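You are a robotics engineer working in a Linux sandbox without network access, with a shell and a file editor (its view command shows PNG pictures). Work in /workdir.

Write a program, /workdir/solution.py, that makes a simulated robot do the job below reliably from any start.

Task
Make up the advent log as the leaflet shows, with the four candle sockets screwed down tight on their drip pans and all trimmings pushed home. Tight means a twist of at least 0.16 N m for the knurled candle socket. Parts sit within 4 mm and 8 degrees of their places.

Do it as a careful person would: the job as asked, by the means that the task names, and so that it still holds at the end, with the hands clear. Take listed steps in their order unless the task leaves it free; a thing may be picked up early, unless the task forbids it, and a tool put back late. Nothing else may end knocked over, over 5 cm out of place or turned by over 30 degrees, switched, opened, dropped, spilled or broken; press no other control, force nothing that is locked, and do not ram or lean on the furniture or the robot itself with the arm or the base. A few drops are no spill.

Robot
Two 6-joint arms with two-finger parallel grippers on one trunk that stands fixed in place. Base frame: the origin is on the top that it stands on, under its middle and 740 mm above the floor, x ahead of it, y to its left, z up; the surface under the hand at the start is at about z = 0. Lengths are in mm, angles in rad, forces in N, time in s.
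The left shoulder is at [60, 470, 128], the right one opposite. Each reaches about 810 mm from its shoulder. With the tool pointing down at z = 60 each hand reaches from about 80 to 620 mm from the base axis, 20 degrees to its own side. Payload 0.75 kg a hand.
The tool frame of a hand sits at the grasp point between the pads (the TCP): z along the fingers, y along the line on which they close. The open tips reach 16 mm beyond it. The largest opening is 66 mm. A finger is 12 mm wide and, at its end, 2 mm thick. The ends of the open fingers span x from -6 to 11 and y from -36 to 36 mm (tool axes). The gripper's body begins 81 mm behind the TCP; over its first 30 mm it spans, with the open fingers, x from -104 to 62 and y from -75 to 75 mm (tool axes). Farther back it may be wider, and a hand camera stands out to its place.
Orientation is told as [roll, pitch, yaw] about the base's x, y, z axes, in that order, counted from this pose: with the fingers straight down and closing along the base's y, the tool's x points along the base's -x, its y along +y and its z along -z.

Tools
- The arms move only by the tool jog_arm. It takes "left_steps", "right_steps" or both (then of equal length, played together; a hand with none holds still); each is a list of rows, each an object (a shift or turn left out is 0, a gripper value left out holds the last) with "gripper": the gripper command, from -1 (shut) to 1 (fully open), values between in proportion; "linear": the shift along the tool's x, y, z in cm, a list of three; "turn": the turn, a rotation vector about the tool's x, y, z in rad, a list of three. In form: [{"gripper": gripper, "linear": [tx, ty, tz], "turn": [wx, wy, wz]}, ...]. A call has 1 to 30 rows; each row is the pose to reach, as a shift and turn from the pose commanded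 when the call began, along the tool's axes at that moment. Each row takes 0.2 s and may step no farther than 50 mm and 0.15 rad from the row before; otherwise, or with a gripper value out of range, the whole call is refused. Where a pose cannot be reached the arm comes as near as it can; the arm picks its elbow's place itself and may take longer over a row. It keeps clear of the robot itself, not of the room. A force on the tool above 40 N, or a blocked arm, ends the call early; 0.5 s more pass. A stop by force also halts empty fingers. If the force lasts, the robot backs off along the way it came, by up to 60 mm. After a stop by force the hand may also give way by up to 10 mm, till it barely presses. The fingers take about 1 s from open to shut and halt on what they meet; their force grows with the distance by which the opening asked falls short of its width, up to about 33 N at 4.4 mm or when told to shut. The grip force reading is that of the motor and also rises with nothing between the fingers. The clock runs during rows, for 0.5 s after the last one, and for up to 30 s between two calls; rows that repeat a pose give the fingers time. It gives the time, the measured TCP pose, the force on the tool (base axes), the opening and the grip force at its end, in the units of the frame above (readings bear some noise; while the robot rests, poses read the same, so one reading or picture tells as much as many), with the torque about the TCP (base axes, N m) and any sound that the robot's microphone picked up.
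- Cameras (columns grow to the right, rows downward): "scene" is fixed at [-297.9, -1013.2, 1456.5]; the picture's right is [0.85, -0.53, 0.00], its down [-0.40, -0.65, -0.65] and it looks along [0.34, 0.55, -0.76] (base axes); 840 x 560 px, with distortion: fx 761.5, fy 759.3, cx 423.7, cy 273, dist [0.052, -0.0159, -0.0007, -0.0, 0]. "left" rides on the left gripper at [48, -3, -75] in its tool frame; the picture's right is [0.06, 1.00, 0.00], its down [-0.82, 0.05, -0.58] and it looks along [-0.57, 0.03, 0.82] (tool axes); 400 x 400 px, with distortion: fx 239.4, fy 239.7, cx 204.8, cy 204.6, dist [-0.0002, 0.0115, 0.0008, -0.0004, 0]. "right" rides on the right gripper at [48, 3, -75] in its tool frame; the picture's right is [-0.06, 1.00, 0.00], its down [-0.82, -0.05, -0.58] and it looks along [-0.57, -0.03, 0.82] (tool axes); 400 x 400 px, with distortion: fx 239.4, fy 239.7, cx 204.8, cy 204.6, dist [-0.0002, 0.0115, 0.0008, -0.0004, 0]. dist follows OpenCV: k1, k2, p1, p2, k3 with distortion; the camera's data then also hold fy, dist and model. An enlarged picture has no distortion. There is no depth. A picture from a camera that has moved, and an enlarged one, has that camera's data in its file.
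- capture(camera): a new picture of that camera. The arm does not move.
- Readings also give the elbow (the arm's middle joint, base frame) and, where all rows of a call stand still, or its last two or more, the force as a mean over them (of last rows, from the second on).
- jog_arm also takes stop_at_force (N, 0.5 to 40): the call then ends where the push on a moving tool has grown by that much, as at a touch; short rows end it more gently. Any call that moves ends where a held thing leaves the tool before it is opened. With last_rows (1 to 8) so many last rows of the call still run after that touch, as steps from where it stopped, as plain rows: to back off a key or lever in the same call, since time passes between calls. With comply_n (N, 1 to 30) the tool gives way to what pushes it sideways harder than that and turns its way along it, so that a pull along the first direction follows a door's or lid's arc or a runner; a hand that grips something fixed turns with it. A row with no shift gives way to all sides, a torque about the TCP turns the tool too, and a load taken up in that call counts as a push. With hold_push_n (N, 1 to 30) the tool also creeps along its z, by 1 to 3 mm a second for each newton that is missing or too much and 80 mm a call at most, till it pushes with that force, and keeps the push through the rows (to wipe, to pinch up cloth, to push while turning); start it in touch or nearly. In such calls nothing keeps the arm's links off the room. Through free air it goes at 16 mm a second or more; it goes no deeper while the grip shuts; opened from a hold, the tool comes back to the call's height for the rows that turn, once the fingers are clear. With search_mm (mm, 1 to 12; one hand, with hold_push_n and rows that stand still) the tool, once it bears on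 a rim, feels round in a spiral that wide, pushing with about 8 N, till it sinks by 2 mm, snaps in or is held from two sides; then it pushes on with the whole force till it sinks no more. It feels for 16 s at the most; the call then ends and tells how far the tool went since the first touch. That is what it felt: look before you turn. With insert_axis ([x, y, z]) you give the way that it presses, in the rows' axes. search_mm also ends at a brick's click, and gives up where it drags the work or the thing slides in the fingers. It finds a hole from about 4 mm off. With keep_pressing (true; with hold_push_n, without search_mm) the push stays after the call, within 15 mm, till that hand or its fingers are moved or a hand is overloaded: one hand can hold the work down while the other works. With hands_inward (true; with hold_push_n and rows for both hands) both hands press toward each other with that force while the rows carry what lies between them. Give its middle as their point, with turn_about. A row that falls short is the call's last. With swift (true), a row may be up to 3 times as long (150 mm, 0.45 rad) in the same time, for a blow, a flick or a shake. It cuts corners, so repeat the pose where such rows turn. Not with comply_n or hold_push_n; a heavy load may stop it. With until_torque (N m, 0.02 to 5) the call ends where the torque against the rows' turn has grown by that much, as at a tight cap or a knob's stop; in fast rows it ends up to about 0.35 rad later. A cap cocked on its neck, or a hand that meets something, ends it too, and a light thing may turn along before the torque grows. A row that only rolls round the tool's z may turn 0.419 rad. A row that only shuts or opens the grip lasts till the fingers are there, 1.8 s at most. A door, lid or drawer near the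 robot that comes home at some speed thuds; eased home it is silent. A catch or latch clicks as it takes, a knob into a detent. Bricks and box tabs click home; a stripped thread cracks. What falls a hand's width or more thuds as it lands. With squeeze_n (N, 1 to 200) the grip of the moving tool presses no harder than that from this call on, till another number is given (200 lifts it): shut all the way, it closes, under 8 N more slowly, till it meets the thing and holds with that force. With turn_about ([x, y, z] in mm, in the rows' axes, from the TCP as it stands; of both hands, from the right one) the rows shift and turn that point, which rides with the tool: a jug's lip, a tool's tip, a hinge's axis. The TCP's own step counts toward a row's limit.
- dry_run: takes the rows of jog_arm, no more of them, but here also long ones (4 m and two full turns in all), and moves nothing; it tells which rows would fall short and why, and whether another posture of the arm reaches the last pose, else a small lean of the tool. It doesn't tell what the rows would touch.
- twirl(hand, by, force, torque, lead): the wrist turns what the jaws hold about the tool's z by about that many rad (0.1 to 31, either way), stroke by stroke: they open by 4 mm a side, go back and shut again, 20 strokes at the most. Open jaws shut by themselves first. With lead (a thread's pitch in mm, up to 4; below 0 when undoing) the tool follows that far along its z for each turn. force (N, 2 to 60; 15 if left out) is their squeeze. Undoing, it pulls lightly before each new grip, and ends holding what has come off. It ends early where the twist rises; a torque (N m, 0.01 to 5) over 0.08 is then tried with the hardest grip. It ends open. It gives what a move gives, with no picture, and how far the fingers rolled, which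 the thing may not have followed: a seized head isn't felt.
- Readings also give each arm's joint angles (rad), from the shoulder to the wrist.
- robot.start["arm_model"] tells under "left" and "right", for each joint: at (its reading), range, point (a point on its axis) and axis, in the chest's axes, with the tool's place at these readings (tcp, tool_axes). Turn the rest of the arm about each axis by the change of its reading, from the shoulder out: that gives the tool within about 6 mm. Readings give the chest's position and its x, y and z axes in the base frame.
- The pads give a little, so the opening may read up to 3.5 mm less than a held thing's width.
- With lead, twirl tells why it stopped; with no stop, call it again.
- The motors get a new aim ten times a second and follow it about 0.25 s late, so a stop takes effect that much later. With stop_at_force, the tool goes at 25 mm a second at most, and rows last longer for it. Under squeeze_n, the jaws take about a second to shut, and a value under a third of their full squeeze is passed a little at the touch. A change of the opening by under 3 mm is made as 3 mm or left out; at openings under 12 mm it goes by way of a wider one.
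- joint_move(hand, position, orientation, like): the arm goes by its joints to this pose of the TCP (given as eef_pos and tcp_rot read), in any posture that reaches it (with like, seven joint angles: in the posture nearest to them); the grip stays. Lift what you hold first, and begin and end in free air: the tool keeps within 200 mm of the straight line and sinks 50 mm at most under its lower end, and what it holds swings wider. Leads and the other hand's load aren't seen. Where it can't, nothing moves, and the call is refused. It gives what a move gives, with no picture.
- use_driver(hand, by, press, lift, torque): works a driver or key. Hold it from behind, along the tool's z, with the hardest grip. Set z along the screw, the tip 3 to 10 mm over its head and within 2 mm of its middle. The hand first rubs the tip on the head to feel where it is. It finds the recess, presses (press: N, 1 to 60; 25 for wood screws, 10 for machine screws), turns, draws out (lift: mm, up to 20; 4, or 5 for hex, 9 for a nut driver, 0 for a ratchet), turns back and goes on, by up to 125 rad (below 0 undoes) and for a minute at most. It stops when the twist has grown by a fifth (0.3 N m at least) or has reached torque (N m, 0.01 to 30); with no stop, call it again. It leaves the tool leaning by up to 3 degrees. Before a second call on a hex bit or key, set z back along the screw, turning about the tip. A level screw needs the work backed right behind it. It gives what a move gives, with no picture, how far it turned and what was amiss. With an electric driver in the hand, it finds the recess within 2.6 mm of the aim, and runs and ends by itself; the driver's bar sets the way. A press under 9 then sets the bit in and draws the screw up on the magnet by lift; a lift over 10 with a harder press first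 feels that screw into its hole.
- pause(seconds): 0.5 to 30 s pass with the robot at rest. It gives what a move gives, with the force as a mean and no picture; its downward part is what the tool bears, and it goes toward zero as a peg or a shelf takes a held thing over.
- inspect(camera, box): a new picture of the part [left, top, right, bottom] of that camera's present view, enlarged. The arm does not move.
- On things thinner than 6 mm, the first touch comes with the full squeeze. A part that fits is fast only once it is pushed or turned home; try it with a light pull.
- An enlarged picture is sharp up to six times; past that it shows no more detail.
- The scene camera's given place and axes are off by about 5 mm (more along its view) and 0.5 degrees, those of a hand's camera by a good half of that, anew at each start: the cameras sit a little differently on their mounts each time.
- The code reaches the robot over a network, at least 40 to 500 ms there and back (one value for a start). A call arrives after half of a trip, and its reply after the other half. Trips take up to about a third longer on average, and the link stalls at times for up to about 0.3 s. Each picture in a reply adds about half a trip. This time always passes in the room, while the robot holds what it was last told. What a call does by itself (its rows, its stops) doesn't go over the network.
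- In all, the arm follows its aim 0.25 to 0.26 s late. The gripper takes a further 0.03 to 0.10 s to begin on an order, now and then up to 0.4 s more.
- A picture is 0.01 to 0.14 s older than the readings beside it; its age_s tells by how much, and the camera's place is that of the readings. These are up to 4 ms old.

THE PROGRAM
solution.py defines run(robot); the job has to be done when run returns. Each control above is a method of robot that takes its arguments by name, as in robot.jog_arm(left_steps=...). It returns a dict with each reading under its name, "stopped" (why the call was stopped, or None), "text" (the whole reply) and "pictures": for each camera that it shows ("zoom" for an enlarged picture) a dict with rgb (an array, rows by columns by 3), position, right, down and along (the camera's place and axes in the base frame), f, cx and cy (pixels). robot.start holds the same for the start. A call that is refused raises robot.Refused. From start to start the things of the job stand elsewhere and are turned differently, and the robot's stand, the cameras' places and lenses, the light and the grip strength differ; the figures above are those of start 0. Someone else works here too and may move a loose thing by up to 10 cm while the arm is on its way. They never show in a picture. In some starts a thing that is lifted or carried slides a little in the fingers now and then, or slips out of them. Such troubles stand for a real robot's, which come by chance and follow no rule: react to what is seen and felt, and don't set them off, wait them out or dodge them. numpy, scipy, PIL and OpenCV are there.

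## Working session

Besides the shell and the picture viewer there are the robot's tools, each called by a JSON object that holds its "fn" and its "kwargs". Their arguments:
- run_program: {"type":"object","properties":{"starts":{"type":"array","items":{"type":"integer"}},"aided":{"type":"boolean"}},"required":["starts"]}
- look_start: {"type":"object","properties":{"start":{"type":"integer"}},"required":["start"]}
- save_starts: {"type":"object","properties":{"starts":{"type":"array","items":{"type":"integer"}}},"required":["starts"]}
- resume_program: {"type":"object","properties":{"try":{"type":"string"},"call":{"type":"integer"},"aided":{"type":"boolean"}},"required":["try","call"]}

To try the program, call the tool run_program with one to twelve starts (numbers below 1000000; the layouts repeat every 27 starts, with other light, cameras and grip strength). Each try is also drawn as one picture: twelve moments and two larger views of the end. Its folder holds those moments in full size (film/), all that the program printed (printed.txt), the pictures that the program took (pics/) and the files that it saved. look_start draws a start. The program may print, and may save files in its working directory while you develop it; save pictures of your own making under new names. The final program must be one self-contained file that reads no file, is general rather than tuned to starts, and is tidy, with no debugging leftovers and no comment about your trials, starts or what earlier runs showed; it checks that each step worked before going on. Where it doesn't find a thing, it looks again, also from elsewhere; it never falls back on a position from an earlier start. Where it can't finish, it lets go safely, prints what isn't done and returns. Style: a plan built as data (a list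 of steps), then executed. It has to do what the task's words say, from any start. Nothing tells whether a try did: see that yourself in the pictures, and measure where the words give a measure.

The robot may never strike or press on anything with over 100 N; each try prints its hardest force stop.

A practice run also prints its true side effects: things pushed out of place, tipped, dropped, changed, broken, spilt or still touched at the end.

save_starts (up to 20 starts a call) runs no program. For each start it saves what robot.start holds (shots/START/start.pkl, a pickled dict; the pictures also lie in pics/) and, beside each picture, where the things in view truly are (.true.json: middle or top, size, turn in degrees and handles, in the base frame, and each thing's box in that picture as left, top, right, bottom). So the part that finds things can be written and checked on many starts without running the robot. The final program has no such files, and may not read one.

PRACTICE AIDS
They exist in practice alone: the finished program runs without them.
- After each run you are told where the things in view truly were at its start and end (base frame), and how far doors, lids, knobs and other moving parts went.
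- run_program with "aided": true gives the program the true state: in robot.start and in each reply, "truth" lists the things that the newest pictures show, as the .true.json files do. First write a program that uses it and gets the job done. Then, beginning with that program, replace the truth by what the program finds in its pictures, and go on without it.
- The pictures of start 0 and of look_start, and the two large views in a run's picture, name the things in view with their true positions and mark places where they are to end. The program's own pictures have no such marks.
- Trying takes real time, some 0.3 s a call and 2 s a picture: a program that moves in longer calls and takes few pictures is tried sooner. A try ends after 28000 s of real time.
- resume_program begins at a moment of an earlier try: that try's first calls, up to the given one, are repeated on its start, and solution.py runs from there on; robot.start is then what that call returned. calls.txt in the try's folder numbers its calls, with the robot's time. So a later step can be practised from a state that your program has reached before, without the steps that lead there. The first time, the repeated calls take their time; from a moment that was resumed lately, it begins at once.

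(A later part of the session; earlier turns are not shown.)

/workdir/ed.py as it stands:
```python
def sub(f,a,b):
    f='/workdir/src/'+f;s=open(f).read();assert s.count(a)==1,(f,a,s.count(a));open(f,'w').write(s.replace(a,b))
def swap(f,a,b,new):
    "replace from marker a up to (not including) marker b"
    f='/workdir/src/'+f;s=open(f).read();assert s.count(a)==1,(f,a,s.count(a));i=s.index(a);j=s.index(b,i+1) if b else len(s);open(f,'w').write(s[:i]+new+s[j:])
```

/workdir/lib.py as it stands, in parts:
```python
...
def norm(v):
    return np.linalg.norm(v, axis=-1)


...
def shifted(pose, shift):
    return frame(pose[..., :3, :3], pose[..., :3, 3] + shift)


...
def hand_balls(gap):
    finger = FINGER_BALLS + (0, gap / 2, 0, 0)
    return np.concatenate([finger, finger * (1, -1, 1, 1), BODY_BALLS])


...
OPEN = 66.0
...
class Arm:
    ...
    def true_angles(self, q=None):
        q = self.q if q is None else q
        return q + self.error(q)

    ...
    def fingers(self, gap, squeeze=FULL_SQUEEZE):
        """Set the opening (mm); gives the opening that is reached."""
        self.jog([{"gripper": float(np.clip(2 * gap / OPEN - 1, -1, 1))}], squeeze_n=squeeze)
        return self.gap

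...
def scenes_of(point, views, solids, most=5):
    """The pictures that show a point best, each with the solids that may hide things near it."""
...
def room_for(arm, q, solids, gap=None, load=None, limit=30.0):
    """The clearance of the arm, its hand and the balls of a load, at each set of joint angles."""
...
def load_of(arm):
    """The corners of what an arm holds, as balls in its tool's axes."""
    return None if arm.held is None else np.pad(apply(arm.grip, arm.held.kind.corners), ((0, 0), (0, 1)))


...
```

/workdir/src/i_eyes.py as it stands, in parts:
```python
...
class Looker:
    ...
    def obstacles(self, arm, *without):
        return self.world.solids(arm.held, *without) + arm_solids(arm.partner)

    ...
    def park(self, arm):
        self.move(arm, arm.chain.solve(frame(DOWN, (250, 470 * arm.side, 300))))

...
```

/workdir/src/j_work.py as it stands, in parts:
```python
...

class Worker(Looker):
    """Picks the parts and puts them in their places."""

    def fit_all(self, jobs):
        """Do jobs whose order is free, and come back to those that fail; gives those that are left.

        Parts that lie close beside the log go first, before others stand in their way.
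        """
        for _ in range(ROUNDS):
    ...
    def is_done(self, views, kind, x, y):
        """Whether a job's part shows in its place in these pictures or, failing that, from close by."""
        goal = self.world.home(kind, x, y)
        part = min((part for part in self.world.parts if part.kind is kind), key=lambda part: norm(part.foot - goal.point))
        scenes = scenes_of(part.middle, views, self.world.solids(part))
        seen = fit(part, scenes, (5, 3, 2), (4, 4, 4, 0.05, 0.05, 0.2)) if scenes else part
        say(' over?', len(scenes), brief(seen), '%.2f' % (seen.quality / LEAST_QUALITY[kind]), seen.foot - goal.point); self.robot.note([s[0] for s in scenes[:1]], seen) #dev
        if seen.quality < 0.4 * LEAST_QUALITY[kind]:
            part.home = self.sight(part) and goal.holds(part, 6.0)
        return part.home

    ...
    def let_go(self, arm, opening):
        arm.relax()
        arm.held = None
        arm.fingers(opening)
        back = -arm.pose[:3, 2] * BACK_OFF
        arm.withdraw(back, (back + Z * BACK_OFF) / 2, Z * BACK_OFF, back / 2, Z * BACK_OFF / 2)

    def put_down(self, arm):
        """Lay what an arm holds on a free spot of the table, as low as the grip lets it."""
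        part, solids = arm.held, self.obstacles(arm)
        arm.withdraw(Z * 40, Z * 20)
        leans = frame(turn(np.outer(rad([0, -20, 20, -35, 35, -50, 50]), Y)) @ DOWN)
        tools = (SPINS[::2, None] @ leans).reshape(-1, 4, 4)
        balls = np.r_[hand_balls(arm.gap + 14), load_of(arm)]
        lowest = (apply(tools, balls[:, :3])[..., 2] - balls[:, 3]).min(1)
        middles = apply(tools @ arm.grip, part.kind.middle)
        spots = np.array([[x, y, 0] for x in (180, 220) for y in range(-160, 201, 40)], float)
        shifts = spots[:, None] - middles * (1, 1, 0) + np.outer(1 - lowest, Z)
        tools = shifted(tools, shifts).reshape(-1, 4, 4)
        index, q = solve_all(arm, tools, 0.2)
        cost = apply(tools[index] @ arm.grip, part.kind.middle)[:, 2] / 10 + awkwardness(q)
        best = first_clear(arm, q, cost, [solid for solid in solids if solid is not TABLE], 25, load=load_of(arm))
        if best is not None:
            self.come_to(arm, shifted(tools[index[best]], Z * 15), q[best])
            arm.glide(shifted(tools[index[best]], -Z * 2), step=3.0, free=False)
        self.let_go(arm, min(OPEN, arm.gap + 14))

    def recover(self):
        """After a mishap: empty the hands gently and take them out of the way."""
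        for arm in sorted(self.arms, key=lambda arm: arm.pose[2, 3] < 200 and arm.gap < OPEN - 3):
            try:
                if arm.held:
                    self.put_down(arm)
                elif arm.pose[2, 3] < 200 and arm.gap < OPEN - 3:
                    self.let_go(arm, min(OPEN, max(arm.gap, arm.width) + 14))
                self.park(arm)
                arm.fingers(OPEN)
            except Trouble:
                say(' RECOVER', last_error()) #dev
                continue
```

```bash
cd /workdir && cat > x1.py <<'EOF'
from ed import *
sub('j_work.py','''class Worker(Looker):''','''def letting_go(arm):
    """The opening that frees what an arm has gripped, though it was squashed or has shifted."""
    return min(OPEN, max(arm.gap, arm.width) + 14)


class Worker(Looker):''')
sub('j_work.py','hand_balls(arm.gap + 14), load_of(arm)]','hand_balls(letting_go(arm)), load_of(arm)]')
sub('j_work.py','''        self.let_go(arm, min(OPEN, arm.gap + 14))
''','''        self.let_go(arm, letting_go(arm))
''')
sub('j_work.py','''                    self.let_go(arm, min(OPEN, max(arm.gap, arm.width) + 14))
                self.park(arm)
                arm.fingers(OPEN)
''','''                    self.let_go(arm, letting_go(arm))
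                if room_for(arm, arm.true_angles(), self.obstacles(arm), OPEN)[0] > 5:
                    arm.fingers(OPEN)
                self.park(arm)
''')
sub('j_work.py','''        part = min((part for part in self.world.parts if part.kind is kind), key=lambda part: norm(part.foot - goal.point))
        scenes = scenes_of(part.middle, views''','''        parts = [part for part in self.world.parts if part.kind is kind]
        if not parts:
            return False
        part = min(parts, key=lambda part: norm(part.foot - goal.point))
        scenes = scenes_of(part.middle, views''')
EOF
python3 - < x1.py && cat src/i_eyes.py
```

```text
# ------------------------------------------------------- looking and moving

LEAST_QUALITY = {PAN: 0.25, SOCKET: 0.25, CANDLE: 0.22, TREE: 0.19, STAR: 0.28, CONE: 0.16, BAUBLE: 0.28, FLOWER: 0.22}

# For the left arm, with y counted from the log's middle: eye, point on the log, the picture's top, its rise.
CALIBRATION_VIEWS = (
    ((375, 90, 390), (375, 0), (0, -1), 0.0), ((330, 170, 330), (375, 60), (0.5, -1), 0.0),
    ((300, 100, 340), (375, 40), (1, 0), 0.35), ((260, 40, 300), (375, 30), (-1, 0), 0.35),
    ((400, 230, 300), (375, 40), (0, 1), 0.0), ((370, 150, 260), (375, 100), (-1, -0.6), 0.3),
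    ((200, 130, 220), (375, 80), (-1, 0.4), 0.3), ((420, 300, 240), (375, 100), (-0.3, 1), 0.1),
    ((230, 120, 190), (375, 100), (1, 0), 0.3))
SURVEY_POINTS = ((170, 50), (140, 250), (220, 430), (450, 460), (630, 420), (660, 230), (570, 270), (460, 290),
                 (470, 70), (310, 190), (300, 370))


def misses_in(view, points, pixels):
    """How far pixels lie from where the points should show, in mm across the line of sight."""
    depths = apply(inverse(view.pose), points.reshape(-1, 3))[:, 2].reshape(points.shape[:-1] + (1,))
    return (pixels - view.project(points)) * depths / view.f


def pan_in(view, pan, solids):
    """The pixel at which a picture shows the middle of a pan, or None."""
    pixel = view.project(pan.middle)
    if np.abs(pixel / len(view.rgb) - 0.5).max() > 0.48:
        return None
    scenes, axes = [(view, in_the_way(view, pan.middle, solids))], view.pose[:3, :3]
    tries = [fit(Part(PAN, shifted(pan.pose, axes @ shift)), scenes, (7, 5, 3, 2, 1.5, 1.2),
                 (8, 8, 1, 1e-3, 1e-3, 1e-3), 1.5, 0.05, axes) for shift in np.r_[[np.zeros(3)], 7 * dome([0], 4)]]
    seen = max(tries, key=lambda part: part.score)
    return view.project(seen.middle) if seen.quality > 0.3 and seen.score > 30 else None


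def marks_in(view, world, others):
    """Points of the log that a picture shows, and their pixels: empty holes and the middles of its pans.

    `others` are solids that the world does not list. A mark that lies far off counts only if another agrees with it.
    """
    eye, solids = view.pose[:3, 3], world.solids() + others
    dots = dark_dots(view, norm(view.on_level(np.full(2, len(view.rgb) / 2), LOG_HEIGHT) - eye))
    if len(dots):
        dots = dots[~hidden(view.on_level(dots, LOG_HEIGHT + 2), eye, solids)]
    marks = [(*hole, *dot) for hole in world.holes() for dot in dots]
    for pan in world.parts:
        pixel = pan_in(view, pan, world.solids(pan) + others) if pan.kind is PAN and pan.home else None
        marks += [] if pixel is None else [(*pan.middle, *pixel)]
    points, pixels = np.hsplit(np.reshape(marks, (-1, 5)), [3])
    misses = misses_in(view, points, pixels)
    agreeing = (norm(misses[:, None] - misses) < 4) & (norm(misses) < 25)
    support = agreeing.sum(1) - norm(misses) / 8
    good = agreeing[support.argmax()] if len(support) and support.max() > 0 else np.zeros(len(support), bool)
    return points[good], pixels[good]


class Looker:
    """Moves the arms through free air, and keeps the world up to date with what their cameras see."""

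    def __init__(self, robot):
        self.robot = robot; WORKER[:] = [self] #dev
        self.arms = left, right = [Arm(robot, name) for name in SIDES]
        left.partner, right.partner = right, left
        self.calibration = Calibration(self.arms)
        self.world = World(self.calibration.log)
        self.survey_views, self.refuted, self.last_lines = [], [], []

    def obstacles(self, arm, *without):
        return self.world.solids(arm.held, *without) + arm_solids(arm.partner)

    def move(self, arm, q):
        for point in route(arm, q, self.obstacles(arm), load_of(arm)):
            if effort(point, arm.true_angles()) > 0.05:
                arm.swing(point)

    def park(self, arm):
        self.move(arm, arm.chain.solve(frame(DOWN, (250, 470 * arm.side, 300))))

    def come_to(self, arm, tool, like):
        """Go to a pose among the things by way of a roomy one above it."""
        q = [like]
        for height in range(0, 101, 10):
            above = arm.chain.solve(shifted(tool, Z * height), q[-1])
            if not arm.chain.within_limits(above, 0.04) or (height and np.abs(above - q[-1]).max() > 0.3):
                break
            q.append(above)
        if len(q) < 2:
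            raise Trouble(f"the {arm.name} arm cannot reach there")
        q = np.array(q[min(2, len(q) - 1):])
        self.move(arm, q[np.argmax(room_for(arm, q, self.obstacles(arm), load=load_of(arm), limit=24.0))])
        arm.glide(tool)

    def nearest_arm(self, point):
        return min(self.arms, key=lambda arm: norm(arm.chain.shoulder - point))

    def clear_views(self, arm, target, elevations, distance, marks=None, without=()):
        """The best clear posture for each place from which the camera sees the target: angles, lines, costs."""
        q, eyes = viewpoints(arm, target, dome(elevations), distance * np.array([0.85, 1.0, 1.25, 1.55]),
                             self.obstacles(arm, *without), marks)
        cost = (1.5 * np.abs(np.log(norm(eyes - target) / distance)) + 0.12 * effort(q, arm.true_angles())
                + 1.5 * ramp(q[:, 2], 0.85, 0.4) ** 2)
        order = np.argsort(cost)[:900]
        order = order[room_for(arm, q[order], self.obstacles(arm), limit=23.0) >= 22]
        cost[order] += 0.02 * (60 - room_for(arm, q[order], arm_solids(arm.partner), limit=60.0))
        for point in (target if marks is None else marks[0]) + 7 * dome([0], 4) if len(order) else []:
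            cost[order] += 0.3 * hidden(point, eyes[order], [solid for solid in self.obstacles(arm, *without)
                                                             if solid.distance(point) > 0])
        order = order[np.argsort(cost[order])]
        lines = unit(eyes[order] - target)
        first = np.unique(lines.round(2) + 0.0, axis=0, return_index=True)[1]
        return q[order[first]], lines[first], cost[order[first]]

    def look_down(self, arm, targets, wishes):
        """A picture of each target that can be seen, from about the direction that is wished for."""
        views = []
        for target, wish in zip(*np.broadcast_arrays(targets, wishes)):
            q, lines, cost = self.clear_views(arm, target, (88, 75, 62, 50, 38), 320)
            if len(q):
                with contextlib.suppress(Trouble):
                    self.move(arm, q[np.argmin(cost + 3 * angle_between(lines, wish))])
                    views.append(arm.look())
        return views

    def look_twice(self, arm, target, elevations, radius, marks=None, without=(), distance=190):
        """Two enlarged pictures of a place from well apart, and not as the last time; the first elevation is the best."""
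        q, lines, cost = self.clear_views(arm, target, elevations, distance, marks, without)
        if not len(q):
            raise Trouble(f"the {arm.name} arm finds no place to look from")
        cost = cost + 1.2 * np.abs(np.arcsin(lines[:, 2]) - rad(elevations[0]))
        cost += sum(0.4 * ramp(angle_between(lines, line), 0.5, 0.1) for line in self.last_lines)
        apart = norm(np.cross(lines[:, None], lines))
        across = np.abs(np.cross(lines[:, None], lines)[..., 2])
        pairs = 1.02 * cost[:, None] + cost + 1 / (apart + 0.02) - 0.6 * across + 0.1 * effort(q[:, None], q)
        pair = np.unravel_index(np.argmin(pairs), pairs.shape)
        self.last_lines = lines[list(pair)]
        for i in pair:
            self.move(arm, q[i])
            view = arm.look(target, radius)
            view.partner = arm.partner.pose
            yield view

    def register(self, views, near):
        """Follow the log by the marks that pictures show, then shift each picture to agree with it at `near`.

        Gives the log's change of pose, and how far each picture may still be off (mm).
        """
        def change_of(values):
            return flat(*(near[:2] + values[:2]), values[2]) @ flat(*-near[:2], 0)

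        def misses(values):
            return [misses_in(view, apply(change_of(values), points), pixels) for view, (points, pixels) in zip(views, marks)]

        marks = [marks_in(view, self.world, arm_solids(view.arm.partner)) for view in views]
        values = least_squares(lambda values: np.r_[np.concatenate(misses(values)).ravel(), values / (6, 6, 0.02)],
                               np.zeros(3), loss="soft_l1").x
        before, after = (norm(np.concatenate(misses(some))).sum() for some in (np.zeros(3), values))
        if norm(values * (1, 1, 150)) < 2.5 or after > 0.5 * before or not all(len(points) for points, _ in marks):
            values = np.zeros(3)
        say('   reg', values[:2], '%.2f' % np.degrees(values[2]), [m.round(1).tolist() for m in misses(values)]) #dev
        plays = []
        for view, (points, _), miss in zip(views, marks, misses(values)):
            weights = 1 / (900 + norm(points - near) ** 2)
            plays.append(0.015 / math.sqrt(weights.sum() + 3e-5))
            if len(points):
                view.pose = shifted(view.pose, -view.pose[:3, :2] @ np.average(miss, 0, weights))
        self.world.move_log(change_of(values))
        return change_of(values), np.array(plays)

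    def calibrate(self):
        """Learn each arm's errors, and where the log lies, from pictures of the log's holes."""
        for arm in self.arms:
            self.park(arm)
        for arm in self.arms:
            self.robot.tag = 'cal' #dev
            mirror, views, used = np.array([1, arm.side, 1]), [], 0
            for eye, point, top, rise in CALIBRATION_VIEWS:
                middle = Y * self.calibration.log[1, 3]
                camera = camera_pose(eye * mirror + middle, (*point, LOG_HEIGHT) * mirror + middle, (*top, 0) * mirror, rise)
                q = arm.chain.solve(shifted(camera, np.outer((0, 25, 50), Y * arm.side)) @ inverse(arm.mount))
                q = q[arm.chain.within_limits(q, 0.03)]
                if len(q):
                    self.move(arm, q[0])
                    views.append(arm.look())
                    used += self.calibration.add(views[-1]) > 0
                    self.world.log = self.calibration.log
            self.park(arm)
            say(arm.name, 'cal', used, np.degrees(arm.zero), arm.mount[:3, 3] - arm.told_mount[:3, 3]) #dev
            if used < 5:
                raise Trouble(f"the {arm.name} camera did not find the log")
            arm.grey = grey_of(views)
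            self.survey_views += views

    def scan(self, lean=0.0):
        """Pictures of the whole table, from above or leaning so much toward the robot."""
        views = []
        for arm in self.arms:
            targets = [(x, arm.side * y + self.world.log[1, 3], 10) for x, y in SURVEY_POINTS]
            views += self.look_down(arm, targets, Z - lean * X)
            self.park(arm)
        return views

    def survey(self):
        """Find the boards, the leaflet and all the parts."""
        self.robot.tag = 'survey' #dev
        views = self.scan()
        for view in views:
            self.calibration.add(view)
        views, self.survey_views = views + self.survey_views, []
        for view in views:
            view.place()
            materials(view, view.pose[2, 3])
        for arm in self.arms:
            arm.grey = grey_of([view for view in views if view.arm is arm])
        world, y = self.world, self.calibration.log[1, 3]
        world.log = self.calibration.log
        world.fixtures = {kind: find_fixture(kind, x, y + side, views)
                          for kind, x, side in ((LEFT_BOARD, 364, 345), (RIGHT_BOARD, 364, -323), (LEAFLET, 528, 0))}
        say('log', world.log[:3, 3], np.degrees(world.log[1, 0]), [(f.foot, round(f.quality, 2)) for f in world.fixtures.values()]) #dev
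        self.take_stock(STOCK, views, (400, y), (350, 540))

    def find_log(self, views):
        """Follow the log if its empty holes or its pans show that it has been pushed well aside."""
        world, log = self.world, self.world.log
        pans = np.reshape([part.middle for part in world.parts if part.kind is PAN and part.home], (-1, 3))
        grid = np.stack(np.meshgrid(*(log[k, 3] + np.arange(-r, r, 3.0) for k, r in enumerate((160, 280))), [50.0]), -1)
        brass = blur(colour_votes(views, grid.transpose(2, 0, 1, 3))[0, ..., BRASS], 5)
        blobs = grid[..., 0, :][(brass == ndimage.maximum_filter(brass, 15)) & (brass > 0.45)]
        dots = [view.on_level(dark_dots(view, norm(view.pose[:3, 3] - log[:3, 3])), LOG_HEIGHT) for view in views]
        pose, score = max((match_pattern(points[:16], apply(inverse(log), marks), log, 80, 5)
                           for points, marks in [(blobs, pans)] + [(some, world.holes()) for some in dots]),
                          key=lambda match: match[1])
        say(' find_log', pose is not None and pose[:3, 3] - log[:3, 3], score) #dev
        if score > 3.3 and norm(apply(pose, LOG_HOLES) - apply(log, LOG_HOLES)).max() > 9:
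            say(' LOG MOVED') #dev
            world.move_log(pose @ inverse(log))

    def check_log(self):
        """Look from above whether the log still lies where it did."""
        self.robot.tag = 'log' #dev
        middle = self.world.log[:3, 3]
        arm = self.nearest_arm(middle)
        self.park(arm.partner)
        self.find_log(self.look_down(arm, middle + np.outer((-110, 0, 110), Y), Z))

    def take_stock(self, kinds, views, centre, reach):
        """Add to the world whichever missing parts of these kinds the pictures show."""
        world = self.world
        known = [part for part in world.parts if part.sure]
        found = find_parts(kinds, views, world.fixed(), known, centre, reach)
        for part in found:
            world.settle(part)
        world.parts = sift(found + [part for part in world.parts if not part.sure], known, self.refuted)
        [say(' found', brief(part), 's%.0f' % part.score) for part in found if part in world.parts] #dev

    def search(self, kind, near=None):
        """Look for a missing part: about where it was last seen, then all over the table."""
        self.robot.tag = 'search' #dev
        before = sum(part.kind is kind for part in self.world.parts)
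        kinds = [other for other in STOCK if other.colour == kind.colour
                 and sum(part.sure and part.kind is other for part in self.world.parts) < STOCK[other]]
        if near is not None:
            arm = self.nearest_arm(near)
            self.park(arm.partner)
            views = self.look_down(arm, near * (1, 1, 0) + Z * 45 + 60 * dome([0], 4), Z + 0.35 * dome([0], 4))
            self.take_stock(kinds, views, near[:2], (180, 180))
        for lean in (0.0, 0.6):
            if sum(part.kind is kind for part in self.world.parts) == before:
                for arm in self.arms:
                    self.park(arm)
                self.take_stock(kinds, self.scan(lean), (400, self.world.log[1, 3]), (350, 540))

    def strike_off(self, part):
        self.world.parts.remove(part)
        self.refuted += [part] * (not part.sure)

    def sight(self, part):
        """Look closely at a part and note how it lies, or strike it off; tells whether it is there."""
        self.robot.tag = 'sight ' + part.kind.name #dev
        arm = self.nearest_arm(part.middle)
        self.park(arm.partner)
        elevations = (48, 35, 62, 75, 88) if part.middle[2] > 40 else (60, 35, 48, 75, 88)
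        try:
            views = list(self.look_twice(arm, part.middle, elevations, 75, without=[part]))
        except Trouble:
            if not part.sure:
                self.strike_off(part)
            raise
        solids = self.world.solids(part)
        scenes = [(view, in_the_way(view, part.middle, solids + arm_solids(arm.partner))) for view in views]
        seen = max(refine(part, scenes, (8, 6, 4, 3, 2, 1.5)), recognise(part.kind, part.middle, scenes, solids),
                   key=lambda part: credit(part, solids))
        say(' sight', brief(part), '->', brief(seen)); self.robot.note(views, seen) #dev
        if seen.quality < LEAST_QUALITY[part.kind] or gap_under(seen, self.world.fixed()) < -12:
            self.strike_off(part)
            return False
        part.pose, part.quality, part.sure = seen.pose, seen.quality, True
        self.world.settle(part)
        return True
```

```bash
cd /workdir && cat build.py lint.py; cat full.py | head -60
```

```text
import glob,sys
parts=sorted(glob.glob('/workdir/src/*.py'))
lib=''.join(open(p).read() for p in parts)
tools=open('/workdir/devtools.py').read()
open('/workdir/lib.py','w').write(lib+'\n\n'+tools.replace('def run(','def dev_run('))
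if len(sys.argv)>1:
    open('/workdir/solution.py','w').write(lib.replace('def run(','def real_run(')+'\n\n'+tools+'\n\n'+open(sys.argv[1]).read())
else:
    import re
    lib=re.sub(r'; self\.robot\.note\(.*?\) #dev',' #dev',lib)
    open('/workdir/solution.py','w').write(''.join(l for l in lib.splitlines(True) if not l.rstrip().endswith('#dev')))
import ast,re,collections,sys
s=open('/workdir/solution.py').read();t=ast.parse(s)
words=collections.Counter(re.findall(r'[A-Za-z_]\w*',s))
for n in ast.walk(t):
    if isinstance(n,(ast.FunctionDef,ast.ClassDef)) and words[n.name]<2 and n.name!='run' and not n.name.startswith('__'): print('unused def',n.name,n.lineno)
    if isinstance(n,ast.FunctionDef):
        st={};ld=set()
        for m in ast.walk(n):
            if isinstance(m,ast.Name):
                if isinstance(m.ctx,ast.Store): st.setdefault(m.id,m.lineno)
                else: ld.add(m.id)
            if isinstance(m,ast.ExceptHandler) and m.name: st.setdefault(m.name,m.lineno)
            if isinstance(m,ast.arg) and m.arg!='self': st.setdefault(m.arg,m.lineno)
        for k,l in st.items():
            if k not in ld and k!='_': print('unused local',n.name,k,l)
    if isinstance(n,ast.Attribute) and isinstance(n.ctx,ast.Store) and words[n.attr]<2: print('unused attr',n.attr,n.lineno)
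for n in t.body:
    if isinstance(n,ast.Assign):
        for m in ast.walk(n):
            if isinstance(m,ast.Name) and isinstance(m.ctx,ast.Store) and words[m.id]<2: print('unused global',m.id)
print('long lines',[(i+1,len(l)) for i,l in enumerate(s.split('\n')) if len(l)>130], 'lines',s.count('\n'))
print([l for l in s.split('\n') if re.search(r'\bsay\(|\.tag\b|#dev|\.note\(',l)])
def dev(robot):
    w=Worker(robot);w.calibrate();w.survey()
    for title,action,jobs in PLAN:
        left=action(w,jobs)
        if left: print(title,'%ds'%robot.t,'LEFT '+str([(k.name,x,y) for k,x,y in left]))
    w.recover()
    print('all steps run; troubles',sum('TROUBLE' in s for s in SAID))
```

```bash
cd /workdir && python3 build.py && python3 lint.py && python3 -c "import solution" && grep -n "self.robot" solution.py
```

```text
long lines [] lines 2343
[]
309:        self.robot, self.name, self.side = robot, name, SIDES[name]
337:            reply = getattr(self.robot, control)(**arguments)
338:        except self.robot.Refused as why:
516:        picture = self.robot.inspect(camera=self.name, box=box)["pictures"]["zoom"]
```

{"fn": "run_program", "kwargs": {"starts": [200,201,202,203,204,205,206,207,208]}}

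```text
start 200: the program ran to its end; ended at 2598 s after 1600 calls; force stops 2, the hardest at 44 N; side effects: none; picture: runs/032_start200/film.png
truly, at the start (base frame, mm): brass drip pan middle [262.0, 289.0, 24.0], turned -90.0 degrees; red advent candle middle [262.0, 413.0, 56.0], turned -90.0 degrees; brass drip pan middle [177.0, 332.0, 6.0], turned -163.0 degrees; red advent candle middle [330.0, 413.0, 56.0], turned -90.0 degrees; brass drip pan middle [480.0, 260.0, 24.0], turned -171.0 degrees; red advent candle middle [398.0, 413.0, 56.0], turned -90.0 degrees; brass drip pan middle [559.0, 304.0, 6.0], turned -112.0 degrees; red advent candle middle [466.0, 413.0, 56.0], turned -90.0 degrees; mini fir tree middle [543.0, -368.0, 14.0], turned -13.0 degrees; mini fir tree middle [201.0, -370.0, 14.0], turned -4.0 degrees; gold star pick middle [630.0, -213.0, 8.0], turned -40.0 degrees; pine cone pick middle [330.0, -275.0, 40.0], turned -90.0 degrees; pine cone pick middle [398.0, -355.0, 40.0], turned -90.0 degrees; pink bauble pick middle [182.0, -31.0, 11.0], turned 118.0 degrees; pink bauble pick middle [510.0, -248.0, 11.0], turned 34.0 degrees; poinsettia pick middle [262.0, -355.0, 31.0], turned -90.0 degrees
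truly, at the end (base frame, mm): brass drip pan middle [383.0, -39.0, 42.0], turned 90.0 degrees; red advent candle middle [382.0, 161.0, 104.0], turned -124.0 degrees; brass drip pan middle [382.0, 160.0, 42.0], turned -38.0 degrees; red advent candle middle [383.0, -39.0, 104.0], turned 25.0 degrees; brass drip pan middle [382.0, -139.0, 42.0], turned 135.0 degrees; red advent candle middle [383.0, -139.0, 104.0], turned 82.0 degrees; brass drip pan middle [383.0, 62.0, 42.0], turned -146.0 degrees; red advent candle middle [382.0, 61.0, 104.0], turned -135.0 degrees; mini fir tree middle [426.0, 111.0, 66.0], turned -180.0 degrees; mini fir tree middle [427.0, -89.0, 66.0], turned -148.0 degrees; gold star pick middle [426.0, 11.0, 64.0], turned -89.0 degrees; pine cone pick middle [325.0, 111.0, 52.0], turned 110.0 degrees; pine cone pick middle [326.0, -89.0, 52.0], turned -55.0 degrees; pink bauble pick middle [326.0, -167.0, 47.0], turned -111.0 degrees; pink bauble pick middle [326.0, 189.0, 47.0], turned 8.0 degrees; poinsettia pick middle [326.0, 11.0, 43.0], turned -58.0 degrees
Done: lay the drip pans over the studs.
Done: screw the sockets down tight.
Done: push the trimmings home.
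Done: stand the candles in the sockets.
Done: look the log over.

start 201: the program ran to its end; ended at 3021 s after 1610 calls; force stops 1, the hardest at 40 N; side effects: none; picture: runs/032_start201/film.png
truly, at the start (base frame, mm): brass drip pan middle [272.0, 309.0, 24.0], turned -92.0 degrees; red advent candle middle [344.0, 430.0, 56.0], turned -92.0 degrees; brass drip pan middle [445.0, 299.0, 24.0], turned -2.0 degrees; red advent candle middle [412.0, 428.0, 56.0], turned -92.0 degrees; brass drip pan middle [523.0, 295.0, 17.0], turned -73.0 degrees; red advent candle middle [480.0, 425.0, 56.0], turned -92.0 degrees; mini fir tree middle [549.0, -295.0, 14.0], turned 46.0 degrees; mini fir tree middle [601.0, -382.0, 14.0], turned -9.0 degrees; gold star pick middle [443.0, -206.0, 38.0], turned -115.0 degrees; pine cone pick middle [330.0, -275.0, 40.0], turned -90.0 degrees; pine cone pick middle [398.0, -355.0, 40.0], turned -90.0 degrees; pink bauble pick middle [208.0, -69.0, 11.0], turned -132.0 degrees; pink bauble pick middle [330.0, -355.0, 35.0], turned -90.0 degrees; poinsettia pick middle [185.0, -356.0, 25.0], turned 26.0 degrees; knurled candle socket middle [225.0, 79.0, 14.0], turned 24.0 degrees; knurled candle socket middle [570.0, 451.0, 14.0], turned -129.0 degrees
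truly, at the end (base frame, mm): brass drip pan middle [385.0, 61.0, 42.0], turned -114.0 degrees; red advent candle middle [385.0, 160.0, 104.0], turned -126.0 degrees; brass drip pan middle [384.0, 161.0, 42.0], turned -12.0 degrees; red advent candle middle [384.0, -40.0, 104.0], turned 23.0 degrees; brass drip pan middle [383.0, -140.0, 42.0], turned -113.0 degrees; red advent candle middle [383.0, -140.0, 104.0], turned 77.0 degrees; brass drip pan middle [384.0, -39.0, 42.0], turned -123.0 degrees; red advent candle middle [384.0, 60.0, 104.0], turned -137.0 degrees; mini fir tree middle [428.0, 110.0, 66.0], turned -109.0 degrees; mini fir tree middle [428.0, -90.0, 66.0], turned -161.0 degrees; gold star pick middle [428.0, 10.0, 64.0], turned -90.0 degrees; pine cone pick middle [328.0, 110.0, 52.0], turned 108.0 degrees; pine cone pick middle [326.0, -90.0, 52.0], turned -55.0 degrees; pink bauble pick middle [328.0, 188.0, 47.0], turned -158.0 degrees; pink bauble pick middle [326.0, -167.0, 47.0], turned -68.0 degrees; poinsettia pick middle [327.0, 10.0, 43.0], turned 39.0 degrees
Done: lay the drip pans over the studs.
Done: screw the sockets down tight.
Done: push the trimmings home.
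Done: stand the candles in the sockets.
Done: look the log over.

start 202: the program ran to its end; ended at 2241 s after 1400 calls; force stops 0; side effects: none; picture: runs/032_start202/film.png
truly, at the start (base frame, mm): brass drip pan middle [252.0, 284.0, 24.0], turned -88.0 degrees; red advent candle middle [248.0, 408.0, 56.0], turned -88.0 degrees; brass drip pan middle [351.0, 274.0, 24.0], turned 40.0 degrees; red advent candle middle [316.0, 410.0, 56.0], turned -88.0 degrees; brass drip pan middle [206.0, 169.0, 6.0], turned -37.0 degrees; red advent candle middle [384.0, 412.0, 56.0], turned -88.0 degrees; brass drip pan middle [455.0, 290.0, 24.0], turned -88.0 degrees; red advent candle middle [452.0, 414.0, 56.0], turned -88.0 degrees; mini fir tree middle [445.0, -338.0, 54.0], turned -89.0 degrees; mini fir tree middle [376.0, -259.0, 54.0], turned -89.0 degrees; gold star pick middle [444.0, -258.0, 52.0], turned -89.0 degrees; pine cone pick middle [308.0, -260.0, 40.0], turned -89.0 degrees; pine cone pick middle [544.0, -378.0, 34.0], turned -87.0 degrees; pink bauble pick middle [251.0, -200.0, 11.0], turned 142.0 degrees; pink bauble pick middle [584.0, -297.0, 11.0], turned 128.0 degrees; poinsettia pick middle [241.0, -340.0, 31.0], turned -89.0 degrees
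truly, at the end (base frame, mm): brass drip pan middle [384.0, 160.0, 42.0], turned -89.0 degrees; red advent candle middle [383.0, 161.0, 104.0], turned -111.0 degrees; brass drip pan middle [384.0, -139.0, 42.0], turned -16.0 degrees; red advent candle middle [384.0, -39.0, 104.0], turned 69.0 degrees; brass drip pan middle [384.0, -40.0, 42.0], turned 177.0 degrees; red advent candle middle [384.0, -139.0, 104.0], turned 94.0 degrees; brass drip pan middle [384.0, 62.0, 42.0], turned -123.0 degrees; red advent candle middle [384.0, 61.0, 104.0], turned -135.0 degrees; mini fir tree middle [428.0, -89.0, 66.0], turned -66.0 degrees; mini fir tree middle [428.0, 111.0, 66.0], turned -60.0 degrees; gold star pick middle [428.0, 11.0, 64.0], turned 85.0 degrees; pine cone pick middle [327.0, 111.0, 52.0], turned 102.0 degrees; pine cone pick middle [327.0, -89.0, 52.0], turned -47.0 degrees; pink bauble pick middle [327.0, 188.0, 47.0], turned -158.0 degrees; pink bauble pick middle [327.0, -167.0, 47.0], turned 64.0 degrees; poinsettia pick middle [327.0, 10.0, 43.0], turned -69.0 degrees
Done: lay the drip pans over the studs.
Done: screw the sockets down tight.
Done: push the trimmings home.
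Done: stand the candles in the sockets.
Done: look the log over.

start 203: the program ran to its end; ended at 2844 s after 1684 calls; force stops 2, the hardest at 48 N; side effects: none; picture: runs/032_start203/film.png
truly, at the start (base frame, mm): brass drip pan middle [256.0, 290.0, 24.0], turned -90.0 degrees; red advent candle middle [256.0, 414.0, 56.0], turned -90.0 degrees; brass drip pan middle [324.0, 290.0, 24.0], turned -90.0 degrees; red advent candle middle [324.0, 414.0, 56.0], turned -90.0 degrees; brass drip pan middle [392.0, 290.0, 24.0], turned -90.0 degrees; red advent candle middle [392.0, 414.0, 56.0], turned -90.0 degrees; brass drip pan middle [488.0, 283.0, 24.0], turned -91.0 degrees; red advent candle middle [460.0, 414.0, 56.0], turned -90.0 degrees; mini fir tree middle [547.0, -389.0, 14.0], turned 17.0 degrees; mini fir tree middle [398.0, -275.0, 54.0], turned -90.0 degrees; gold star pick middle [540.0, -228.0, 7.0], turned -94.0 degrees; pine cone pick middle [108.0, -332.0, 34.0], turned 66.0 degrees; pine cone pick middle [567.0, -273.0, 34.0], turned -41.0 degrees; pink bauble pick middle [224.0, -57.0, 11.0], turned -96.0 degrees; pink bauble pick middle [330.0, -355.0, 35.0], turned -90.0 degrees; poinsettia pick middle [311.0, -232.0, 31.0], turned 89.0 degrees
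truly, at the end (base frame, mm): brass drip pan middle [379.0, 160.0, 42.0], turned 68.0 degrees; red advent candle middle [379.0, 161.0, 104.0], turned -124.0 degrees; brass drip pan middle [382.0, -39.0, 42.0], turned 80.0 degrees; red advent candle middle [382.0, -39.0, 104.0], turned 56.0 degrees; brass drip pan middle [383.0, -140.0, 42.0], turned -147.0 degrees; red advent candle middle [384.0, -139.0, 104.0], turned 115.0 degrees; brass drip pan middle [381.0, 61.0, 42.0], turned -125.0 degrees; red advent candle middle [381.0, 61.0, 104.0], turned -134.0 degrees; mini fir tree middle [427.0, -88.0, 66.0], turned 134.0 degrees; mini fir tree middle [424.0, 111.0, 66.0], turned -59.0 degrees; gold star pick middle [425.0, 11.0, 64.0], turned -90.0 degrees; pine cone pick middle [323.0, 109.0, 52.0], turned -129.0 degrees; pine cone pick middle [326.0, -91.0, 52.0], turned 103.0 degrees; pink bauble pick middle [322.0, 188.0, 47.0], turned -159.0 degrees; pink bauble pick middle [327.0, -168.0, 47.0], turned -67.0 degrees; poinsettia pick middle [325.0, 10.0, 43.0], turned 102.0 degrees
Done: lay the drip pans over the studs.
Done: screw the sockets down tight.
Done: push the trimmings home.
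Done: stand the candles in the sockets.
Done: look the log over.

start 204: the program ran to its end; ended at 3031 s after 1566 calls; force stops 0; side effects: none; picture: runs/032_start204/film.png
truly, at the start (base frame, mm): brass drip pan middle [260.0, 281.0, 24.0], turned -90.0 degrees; red advent candle middle [259.0, 405.0, 56.0], turned -90.0 degrees; brass drip pan middle [169.0, 330.0, 6.0], turned 46.0 degrees; red advent candle middle [327.0, 406.0, 56.0], turned -90.0 degrees; brass drip pan middle [396.0, 282.0, 24.0], turned -90.0 degrees; red advent candle middle [395.0, 406.0, 56.0], turned -90.0 degrees; brass drip pan middle [492.0, 291.0, 24.0], turned 24.0 degrees; red advent candle middle [463.0, 407.0, 56.0], turned -90.0 degrees; mini fir tree middle [641.0, -305.0, 14.0], turned -116.0 degrees; mini fir tree middle [560.0, -281.0, 14.0], turned 33.0 degrees; gold star pick middle [488.0, -183.0, 7.0], turned 13.0 degrees; pine cone pick middle [371.0, -214.0, 29.0], turned -89.0 degrees; pine cone pick middle [398.0, -355.0, 40.0], turned -90.0 degrees; pink bauble pick middle [231.0, -49.0, 11.0], turned 128.0 degrees; pink bauble pick middle [330.0, -355.0, 35.0], turned -90.0 degrees; poinsettia pick middle [181.0, -361.0, 25.0], turned -91.0 degrees
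truly, at the end (base frame, mm): brass drip pan middle [384.0, -39.0, 42.0], turned 91.0 degrees; red advent candle middle [383.0, 160.0, 104.0], turned -124.0 degrees; brass drip pan middle [383.0, 160.0, 42.0], turned 60.0 degrees; red advent candle middle [384.0, -40.0, 104.0], turned 56.0 degrees; brass drip pan middle [384.0, -139.0, 42.0], turned -180.0 degrees; red advent candle middle [384.0, -140.0, 104.0], turned 118.0 degrees; brass drip pan middle [384.0, 60.0, 42.0], turned -11.0 degrees; red advent candle middle [383.0, 60.0, 104.0], turned -134.0 degrees; mini fir tree middle [428.0, -90.0, 66.0], turned -151.0 degrees; mini fir tree middle [428.0, 110.0, 66.0], turned 150.0 degrees; gold star pick middle [427.0, 10.0, 64.0], turned 90.0 degrees; pine cone pick middle [327.0, 110.0, 52.0], turned -85.0 degrees; pine cone pick middle [327.0, -90.0, 52.0], turned -52.0 degrees; pink bauble pick middle [326.0, 188.0, 47.0], turned -126.0 degrees; pink bauble pick middle [327.0, -168.0, 47.0], turned -67.0 degrees; poinsettia pick middle [326.0, 10.0, 43.0], turned -79.0 degrees
Done: lay the drip pans over the studs.
Done: screw the sockets down tight.
Done: push the trimmings home.
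Done: stand the candles in the sockets.
Done: look the log over.

start 205: the program ran to its end; ended at 2572 s after 1540 calls; force stops 0; side effects: none; picture: runs/032_start205/film.png
truly, at the start (base frame, mm): brass drip pan middle [262.0, 289.0, 24.0], turned -90.0 degrees; red advent candle middle [262.0, 413.0, 56.0], turned -90.0 degrees; brass drip pan middle [186.0, 389.0, 6.0], turned -164.0 degrees; red advent candle middle [330.0, 413.0, 56.0], turned -90.0 degrees; brass drip pan middle [546.0, 272.0, 6.0], turned 12.0 degrees; red advent candle middle [398.0, 413.0, 56.0], turned -90.0 degrees; brass drip pan middle [367.0, 255.0, 24.0], turned 168.0 degrees; mini fir tree middle [539.0, -271.0, 14.0], turned 34.0 degrees; mini fir tree middle [398.0, -275.0, 54.0], turned -90.0 degrees; gold star pick middle [544.0, -352.0, 7.0], turned -103.0 degrees; pine cone pick middle [330.0, -275.0, 40.0], turned -90.0 degrees; pine cone pick middle [398.0, -355.0, 40.0], turned -90.0 degrees; pink bauble pick middle [126.0, -174.0, 11.0], turned 171.0 degrees; pink bauble pick middle [636.0, -303.0, 11.0], turned -115.0 degrees; poinsettia pick middle [98.0, -338.0, 25.0], turned -109.0 degrees; knurled candle socket middle [252.0, 80.0, 14.0], turned 86.0 degrees
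truly, at the end (base frame, mm): brass drip pan middle [386.0, -39.0, 42.0], turned 90.0 degrees; red advent candle middle [385.0, 161.0, 104.0], turned -123.0 degrees; brass drip pan middle [385.0, 160.0, 42.0], turned 162.0 degrees; red advent candle middle [386.0, -39.0, 104.0], turned 67.0 degrees; brass drip pan middle [386.0, 61.0, 42.0], turned -111.0 degrees; red advent candle middle [387.0, -139.0, 104.0], turned 89.0 degrees; brass drip pan middle [386.0, -139.0, 42.0], turned 156.0 degrees; red advent candle middle [385.0, 61.0, 104.0], turned -134.0 degrees; mini fir tree middle [430.0, -89.0, 66.0], turned -150.0 degrees; mini fir tree middle [429.0, 111.0, 66.0], turned -60.0 degrees; gold star pick middle [429.0, 11.0, 64.0], turned -85.0 degrees; pine cone pick middle [328.0, 110.0, 52.0], turned 103.0 degrees; pine cone pick middle [329.0, -89.0, 52.0], turned -50.0 degrees; pink bauble pick middle [327.0, 188.0, 47.0], turned -106.0 degrees; pink bauble pick middle [330.0, -167.0, 47.0], turned -62.0 degrees; poinsettia pick middle [329.0, 10.0, 43.0], turned 68.0 degrees
Done: lay the drip pans over the studs.
Done: screw the sockets down tight.
Done: push the trimmings home.
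Done: stand the candles in the sockets.
Done: look the log over.

start 206: the program ran to its end; ended at 2638 s after 1670 calls; force stops 0; side effects: none; picture: runs/032_start206/film.png
truly, at the start (base frame, mm): brass drip pan middle [262.0, 289.0, 24.0], turned -90.0 degrees; red advent candle middle [262.0, 413.0, 56.0], turned -90.0 degrees; brass drip pan middle [195.0, 426.0, 6.0], turned 162.0 degrees; red advent candle middle [330.0, 413.0, 56.0], turned -90.0 degrees; brass drip pan middle [181.0, 338.0, 6.0], turned 54.0 degrees; red advent candle middle [398.0, 413.0, 56.0], turned -90.0 degrees; brass drip pan middle [545.0, 358.0, 6.0], turned -103.0 degrees; red advent candle middle [466.0, 413.0, 56.0], turned -90.0 degrees; mini fir tree middle [417.0, -204.0, 38.0], turned 37.0 degrees; mini fir tree middle [484.0, -189.0, 16.0], turned 100.0 degrees; gold star pick middle [651.0, -369.0, 7.0], turned 5.0 degrees; pine cone pick middle [620.0, -273.0, 34.0], turned -50.0 degrees; pine cone pick middle [494.0, -111.0, 34.0], turned -81.0 degrees; pink bauble pick middle [255.0, -6.0, 11.0], turned -157.0 degrees; pink bauble pick middle [330.0, -355.0, 35.0], turned -90.0 degrees; poinsettia pick middle [262.0, -355.0, 31.0], turned -90.0 degrees
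truly, at the end (base frame, mm): brass drip pan middle [384.0, -140.0, 42.0], turned -100.0 degrees; red advent candle middle [380.0, 160.0, 104.0], turned -122.0 degrees; brass drip pan middle [379.0, 160.0, 42.0], turned 151.0 degrees; red advent candle middle [382.0, -41.0, 104.0], turned 23.0 degrees; brass drip pan middle [381.0, 59.0, 42.0], turned 11.0 degrees; red advent candle middle [383.0, -141.0, 104.0], turned 0.0 degrees; brass drip pan middle [382.0, -40.0, 42.0], turned -148.0 degrees; red advent candle middle [381.0, 60.0, 104.0], turned -134.0 degrees; mini fir tree middle [424.0, 110.0, 66.0], turned 48.0 degrees; mini fir tree middle [426.0, -90.0, 66.0], turned 74.0 degrees; gold star pick middle [425.0, 10.0, 64.0], turned 93.0 degrees; pine cone pick middle [325.0, -91.0, 52.0], turned 159.0 degrees; pine cone pick middle [323.0, 109.0, 52.0], turned -67.0 degrees; pink bauble pick middle [322.0, 187.0, 47.0], turned -137.0 degrees; pink bauble pick middle [326.0, -169.0, 47.0], turned -66.0 degrees; poinsettia pick middle [324.0, 9.0, 43.0], turned -67.0 degrees
Done: lay the drip pans over the studs.
Done: screw the sockets down tight.
Done: push the trimmings home.
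Done: stand the candles in the sockets.
Done: look the log over.

start 207: the program ran to its end; ended at 2800 s after 1562 calls; force stops 1, the hardest at 40 N; side effects: none; picture: runs/032_start207/film.png
truly, at the start (base frame, mm): brass drip pan middle [259.0, 299.0, 24.0], turned -90.0 degrees; red advent candle middle [258.0, 423.0, 56.0], turned -90.0 degrees; brass drip pan middle [233.0, 509.0, 6.0], turned -95.0 degrees; red advent candle middle [326.0, 424.0, 56.0], turned -90.0 degrees; brass drip pan middle [536.0, 461.0, 6.0], turned -40.0 degrees; red advent candle middle [394.0, 424.0, 56.0], turned -90.0 degrees; brass drip pan middle [427.0, 311.0, 24.0], turned 122.0 degrees; red advent candle middle [462.0, 425.0, 56.0], turned -90.0 degrees; mini fir tree middle [466.0, -355.0, 54.0], turned -90.0 degrees; mini fir tree middle [398.0, -275.0, 54.0], turned -90.0 degrees; gold star pick middle [600.0, -389.0, 7.0], turned -144.0 degrees; pine cone pick middle [330.0, -275.0, 40.0], turned -90.0 degrees; pine cone pick middle [398.0, -355.0, 40.0], turned -90.0 degrees; pink bauble pick middle [234.0, -40.0, 11.0], turned -92.0 degrees; pink bauble pick middle [579.0, -254.0, 11.0], turned 11.0 degrees; poinsettia pick middle [72.0, -337.0, 25.0], turned 30.0 degrees
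truly, at the end (base frame, mm): brass drip pan middle [382.0, -39.0, 42.0], turned 90.0 degrees; red advent candle middle [382.0, 161.0, 104.0], turned -124.0 degrees; brass drip pan middle [382.0, 161.0, 42.0], turned -119.0 degrees; red advent candle middle [383.0, -40.0, 104.0], turned 24.0 degrees; brass drip pan middle [382.0, 61.0, 42.0], turned -98.0 degrees; red advent candle middle [383.0, -139.0, 104.0], turned 78.0 degrees; brass drip pan middle [383.0, -140.0, 42.0], turned 55.0 degrees; red advent candle middle [382.0, 61.0, 104.0], turned -135.0 degrees; mini fir tree middle [427.0, -90.0, 66.0], turned -57.0 degrees; mini fir tree middle [426.0, 111.0, 66.0], turned -55.0 degrees; gold star pick middle [427.0, 11.0, 64.0], turned 89.0 degrees; pine cone pick middle [325.0, 110.0, 52.0], turned 110.0 degrees; pine cone pick middle [326.0, -89.0, 52.0], turned -56.0 degrees; pink bauble pick middle [325.0, 188.0, 47.0], turned -77.0 degrees; poinsettia pick middle [325.0, 11.0, 43.0], turned 177.0 degrees; knurled candle socket middle [382.0, 161.0, 55.0], turned -15.0 degrees
Done: lay the drip pans over the studs.
Done: screw the sockets down tight.
Done: push the trimmings home.
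Done: stand the candles in the sockets.
Done: look the log over.

start 208: the program ran to its end; ended at 3001 s after 1643 calls; force stops 1, the hardest at 55 N; side effects: none; picture: runs/032_start208/film.png
truly, at the start (base frame, mm): brass drip pan middle [266.0, 305.0, 24.0], turned -90.0 degrees; red advent candle middle [267.0, 429.0, 56.0], turned -90.0 degrees; brass drip pan middle [334.0, 305.0, 24.0], turned -90.0 degrees; red advent candle middle [335.0, 429.0, 56.0], turned -90.0 degrees; brass drip pan middle [402.0, 304.0, 24.0], turned -90.0 degrees; red advent candle middle [403.0, 428.0, 56.0], turned -90.0 degrees; red advent candle middle [471.0, 428.0, 56.0], turned -90.0 degrees; mini fir tree middle [466.0, -355.0, 54.0], turned -90.0 degrees; mini fir tree middle [564.0, -258.0, 14.0], turned 134.0 degrees; gold star pick middle [466.0, -275.0, 52.0], turned -90.0 degrees; pine cone pick middle [488.0, -109.0, 34.0], turned 92.0 degrees; pine cone pick middle [618.0, -280.0, 34.0], turned -32.0 degrees; pink bauble pick middle [209.0, -89.0, 11.0], turned 62.0 degrees; pink bauble pick middle [361.0, -214.0, 23.0], turned -144.0 degrees; poinsettia pick middle [179.0, -354.0, 25.0], turned 67.0 degrees; knurled candle socket middle [449.0, 231.0, 14.0], turned -98.0 degrees
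truly, at the end (base frame, mm): brass drip pan middle [383.0, 61.0, 42.0], turned -102.0 degrees; red advent candle middle [385.0, 161.0, 104.0], turned -127.0 degrees; brass drip pan middle [383.0, -39.0, 42.0], turned 79.0 degrees; red advent candle middle [383.0, -40.0, 104.0], turned 23.0 degrees; brass drip pan middle [383.0, -140.0, 42.0], turned 116.0 degrees; red advent candle middle [383.0, -140.0, 104.0], turned 77.0 degrees; brass drip pan middle [384.0, 160.0, 42.0], turned -27.0 degrees; red advent candle middle [384.0, 61.0, 104.0], turned -136.0 degrees; mini fir tree middle [427.0, -90.0, 66.0], turned -58.0 degrees; mini fir tree middle [428.0, 110.0, 66.0], turned 89.0 degrees; gold star pick middle [427.0, 10.0, 64.0], turned 86.0 degrees; pine cone pick middle [327.0, 111.0, 52.0], turned 73.0 degrees; pine cone pick middle [326.0, -89.0, 52.0], turned 12.0 degrees; pink bauble pick middle [326.0, -167.0, 47.0], turned -95.0 degrees; pink bauble pick middle [327.0, 189.0, 47.0], turned -91.0 degrees; poinsettia pick middle [326.0, 11.0, 43.0], turned 85.0 degrees
Done: lay the drip pans over the studs.
Done: screw the sockets down tight.
Done: push the trimmings home.
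Done: stand the candles in the sockets.
Done: look the log over.
```

```bash
cd /workdir && ls runs/032_start207 && ls runs/032_start207/pics | tail -8 && ls runs/032_start207/film && tail -25 runs/032_start207/calls.txt | cut -c1-160; md5sum solution.py; cp solution.py bak/solution_032.py
```

```text
calls.txt
film
film.png
pics
printed.txt
solution.py
954_zoom.json
954_zoom.png
957_zoom.json
957_zoom.png
993_zoom.json
993_zoom.png
999_zoom.json
999_zoom.png
00_0s.png
01_51s.png
02_152s.png
03_240s.png
04_372s.png
05_721s.png
06_889s.png
07_1224s.png
08_1509s.png
09_1859s.png
10_2535s.png
11_2800s.png
1529 2765.8 s jog_arm
1530 2767.3 s jog_arm
1531 2768.9 s jog_arm
1532 2770.4 s jog_arm
1533 2771.3 s jog_arm
1534 2772.4 s jog_arm
1535 2775.6 s jog_arm
1536 2778.1 s joint_move
1537 2779.3 s joint_move
1538 2781.3 s joint_move
1539 2781.6 s inspect
1540 2784.1 s joint_move
1541 2784.3 s inspect
1542 2786.1 s joint_move
1543 2786.3 s inspect
1544 2788.5 s joint_move
1545 2788.7 s inspect
1546 2791.1 s joint_move
1547 2793.2 s joint_move
1548 2793.4 s inspect
1549 2795.0 s joint_move
1550 2795.2 s inspect
1551 2796.9 s jog_arm
1552 2798.0 s jog_arm
1553 2800.2 s joint_move
7e250ed7e8f563a1f8186dabc1cdf6ad  solution.py
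```

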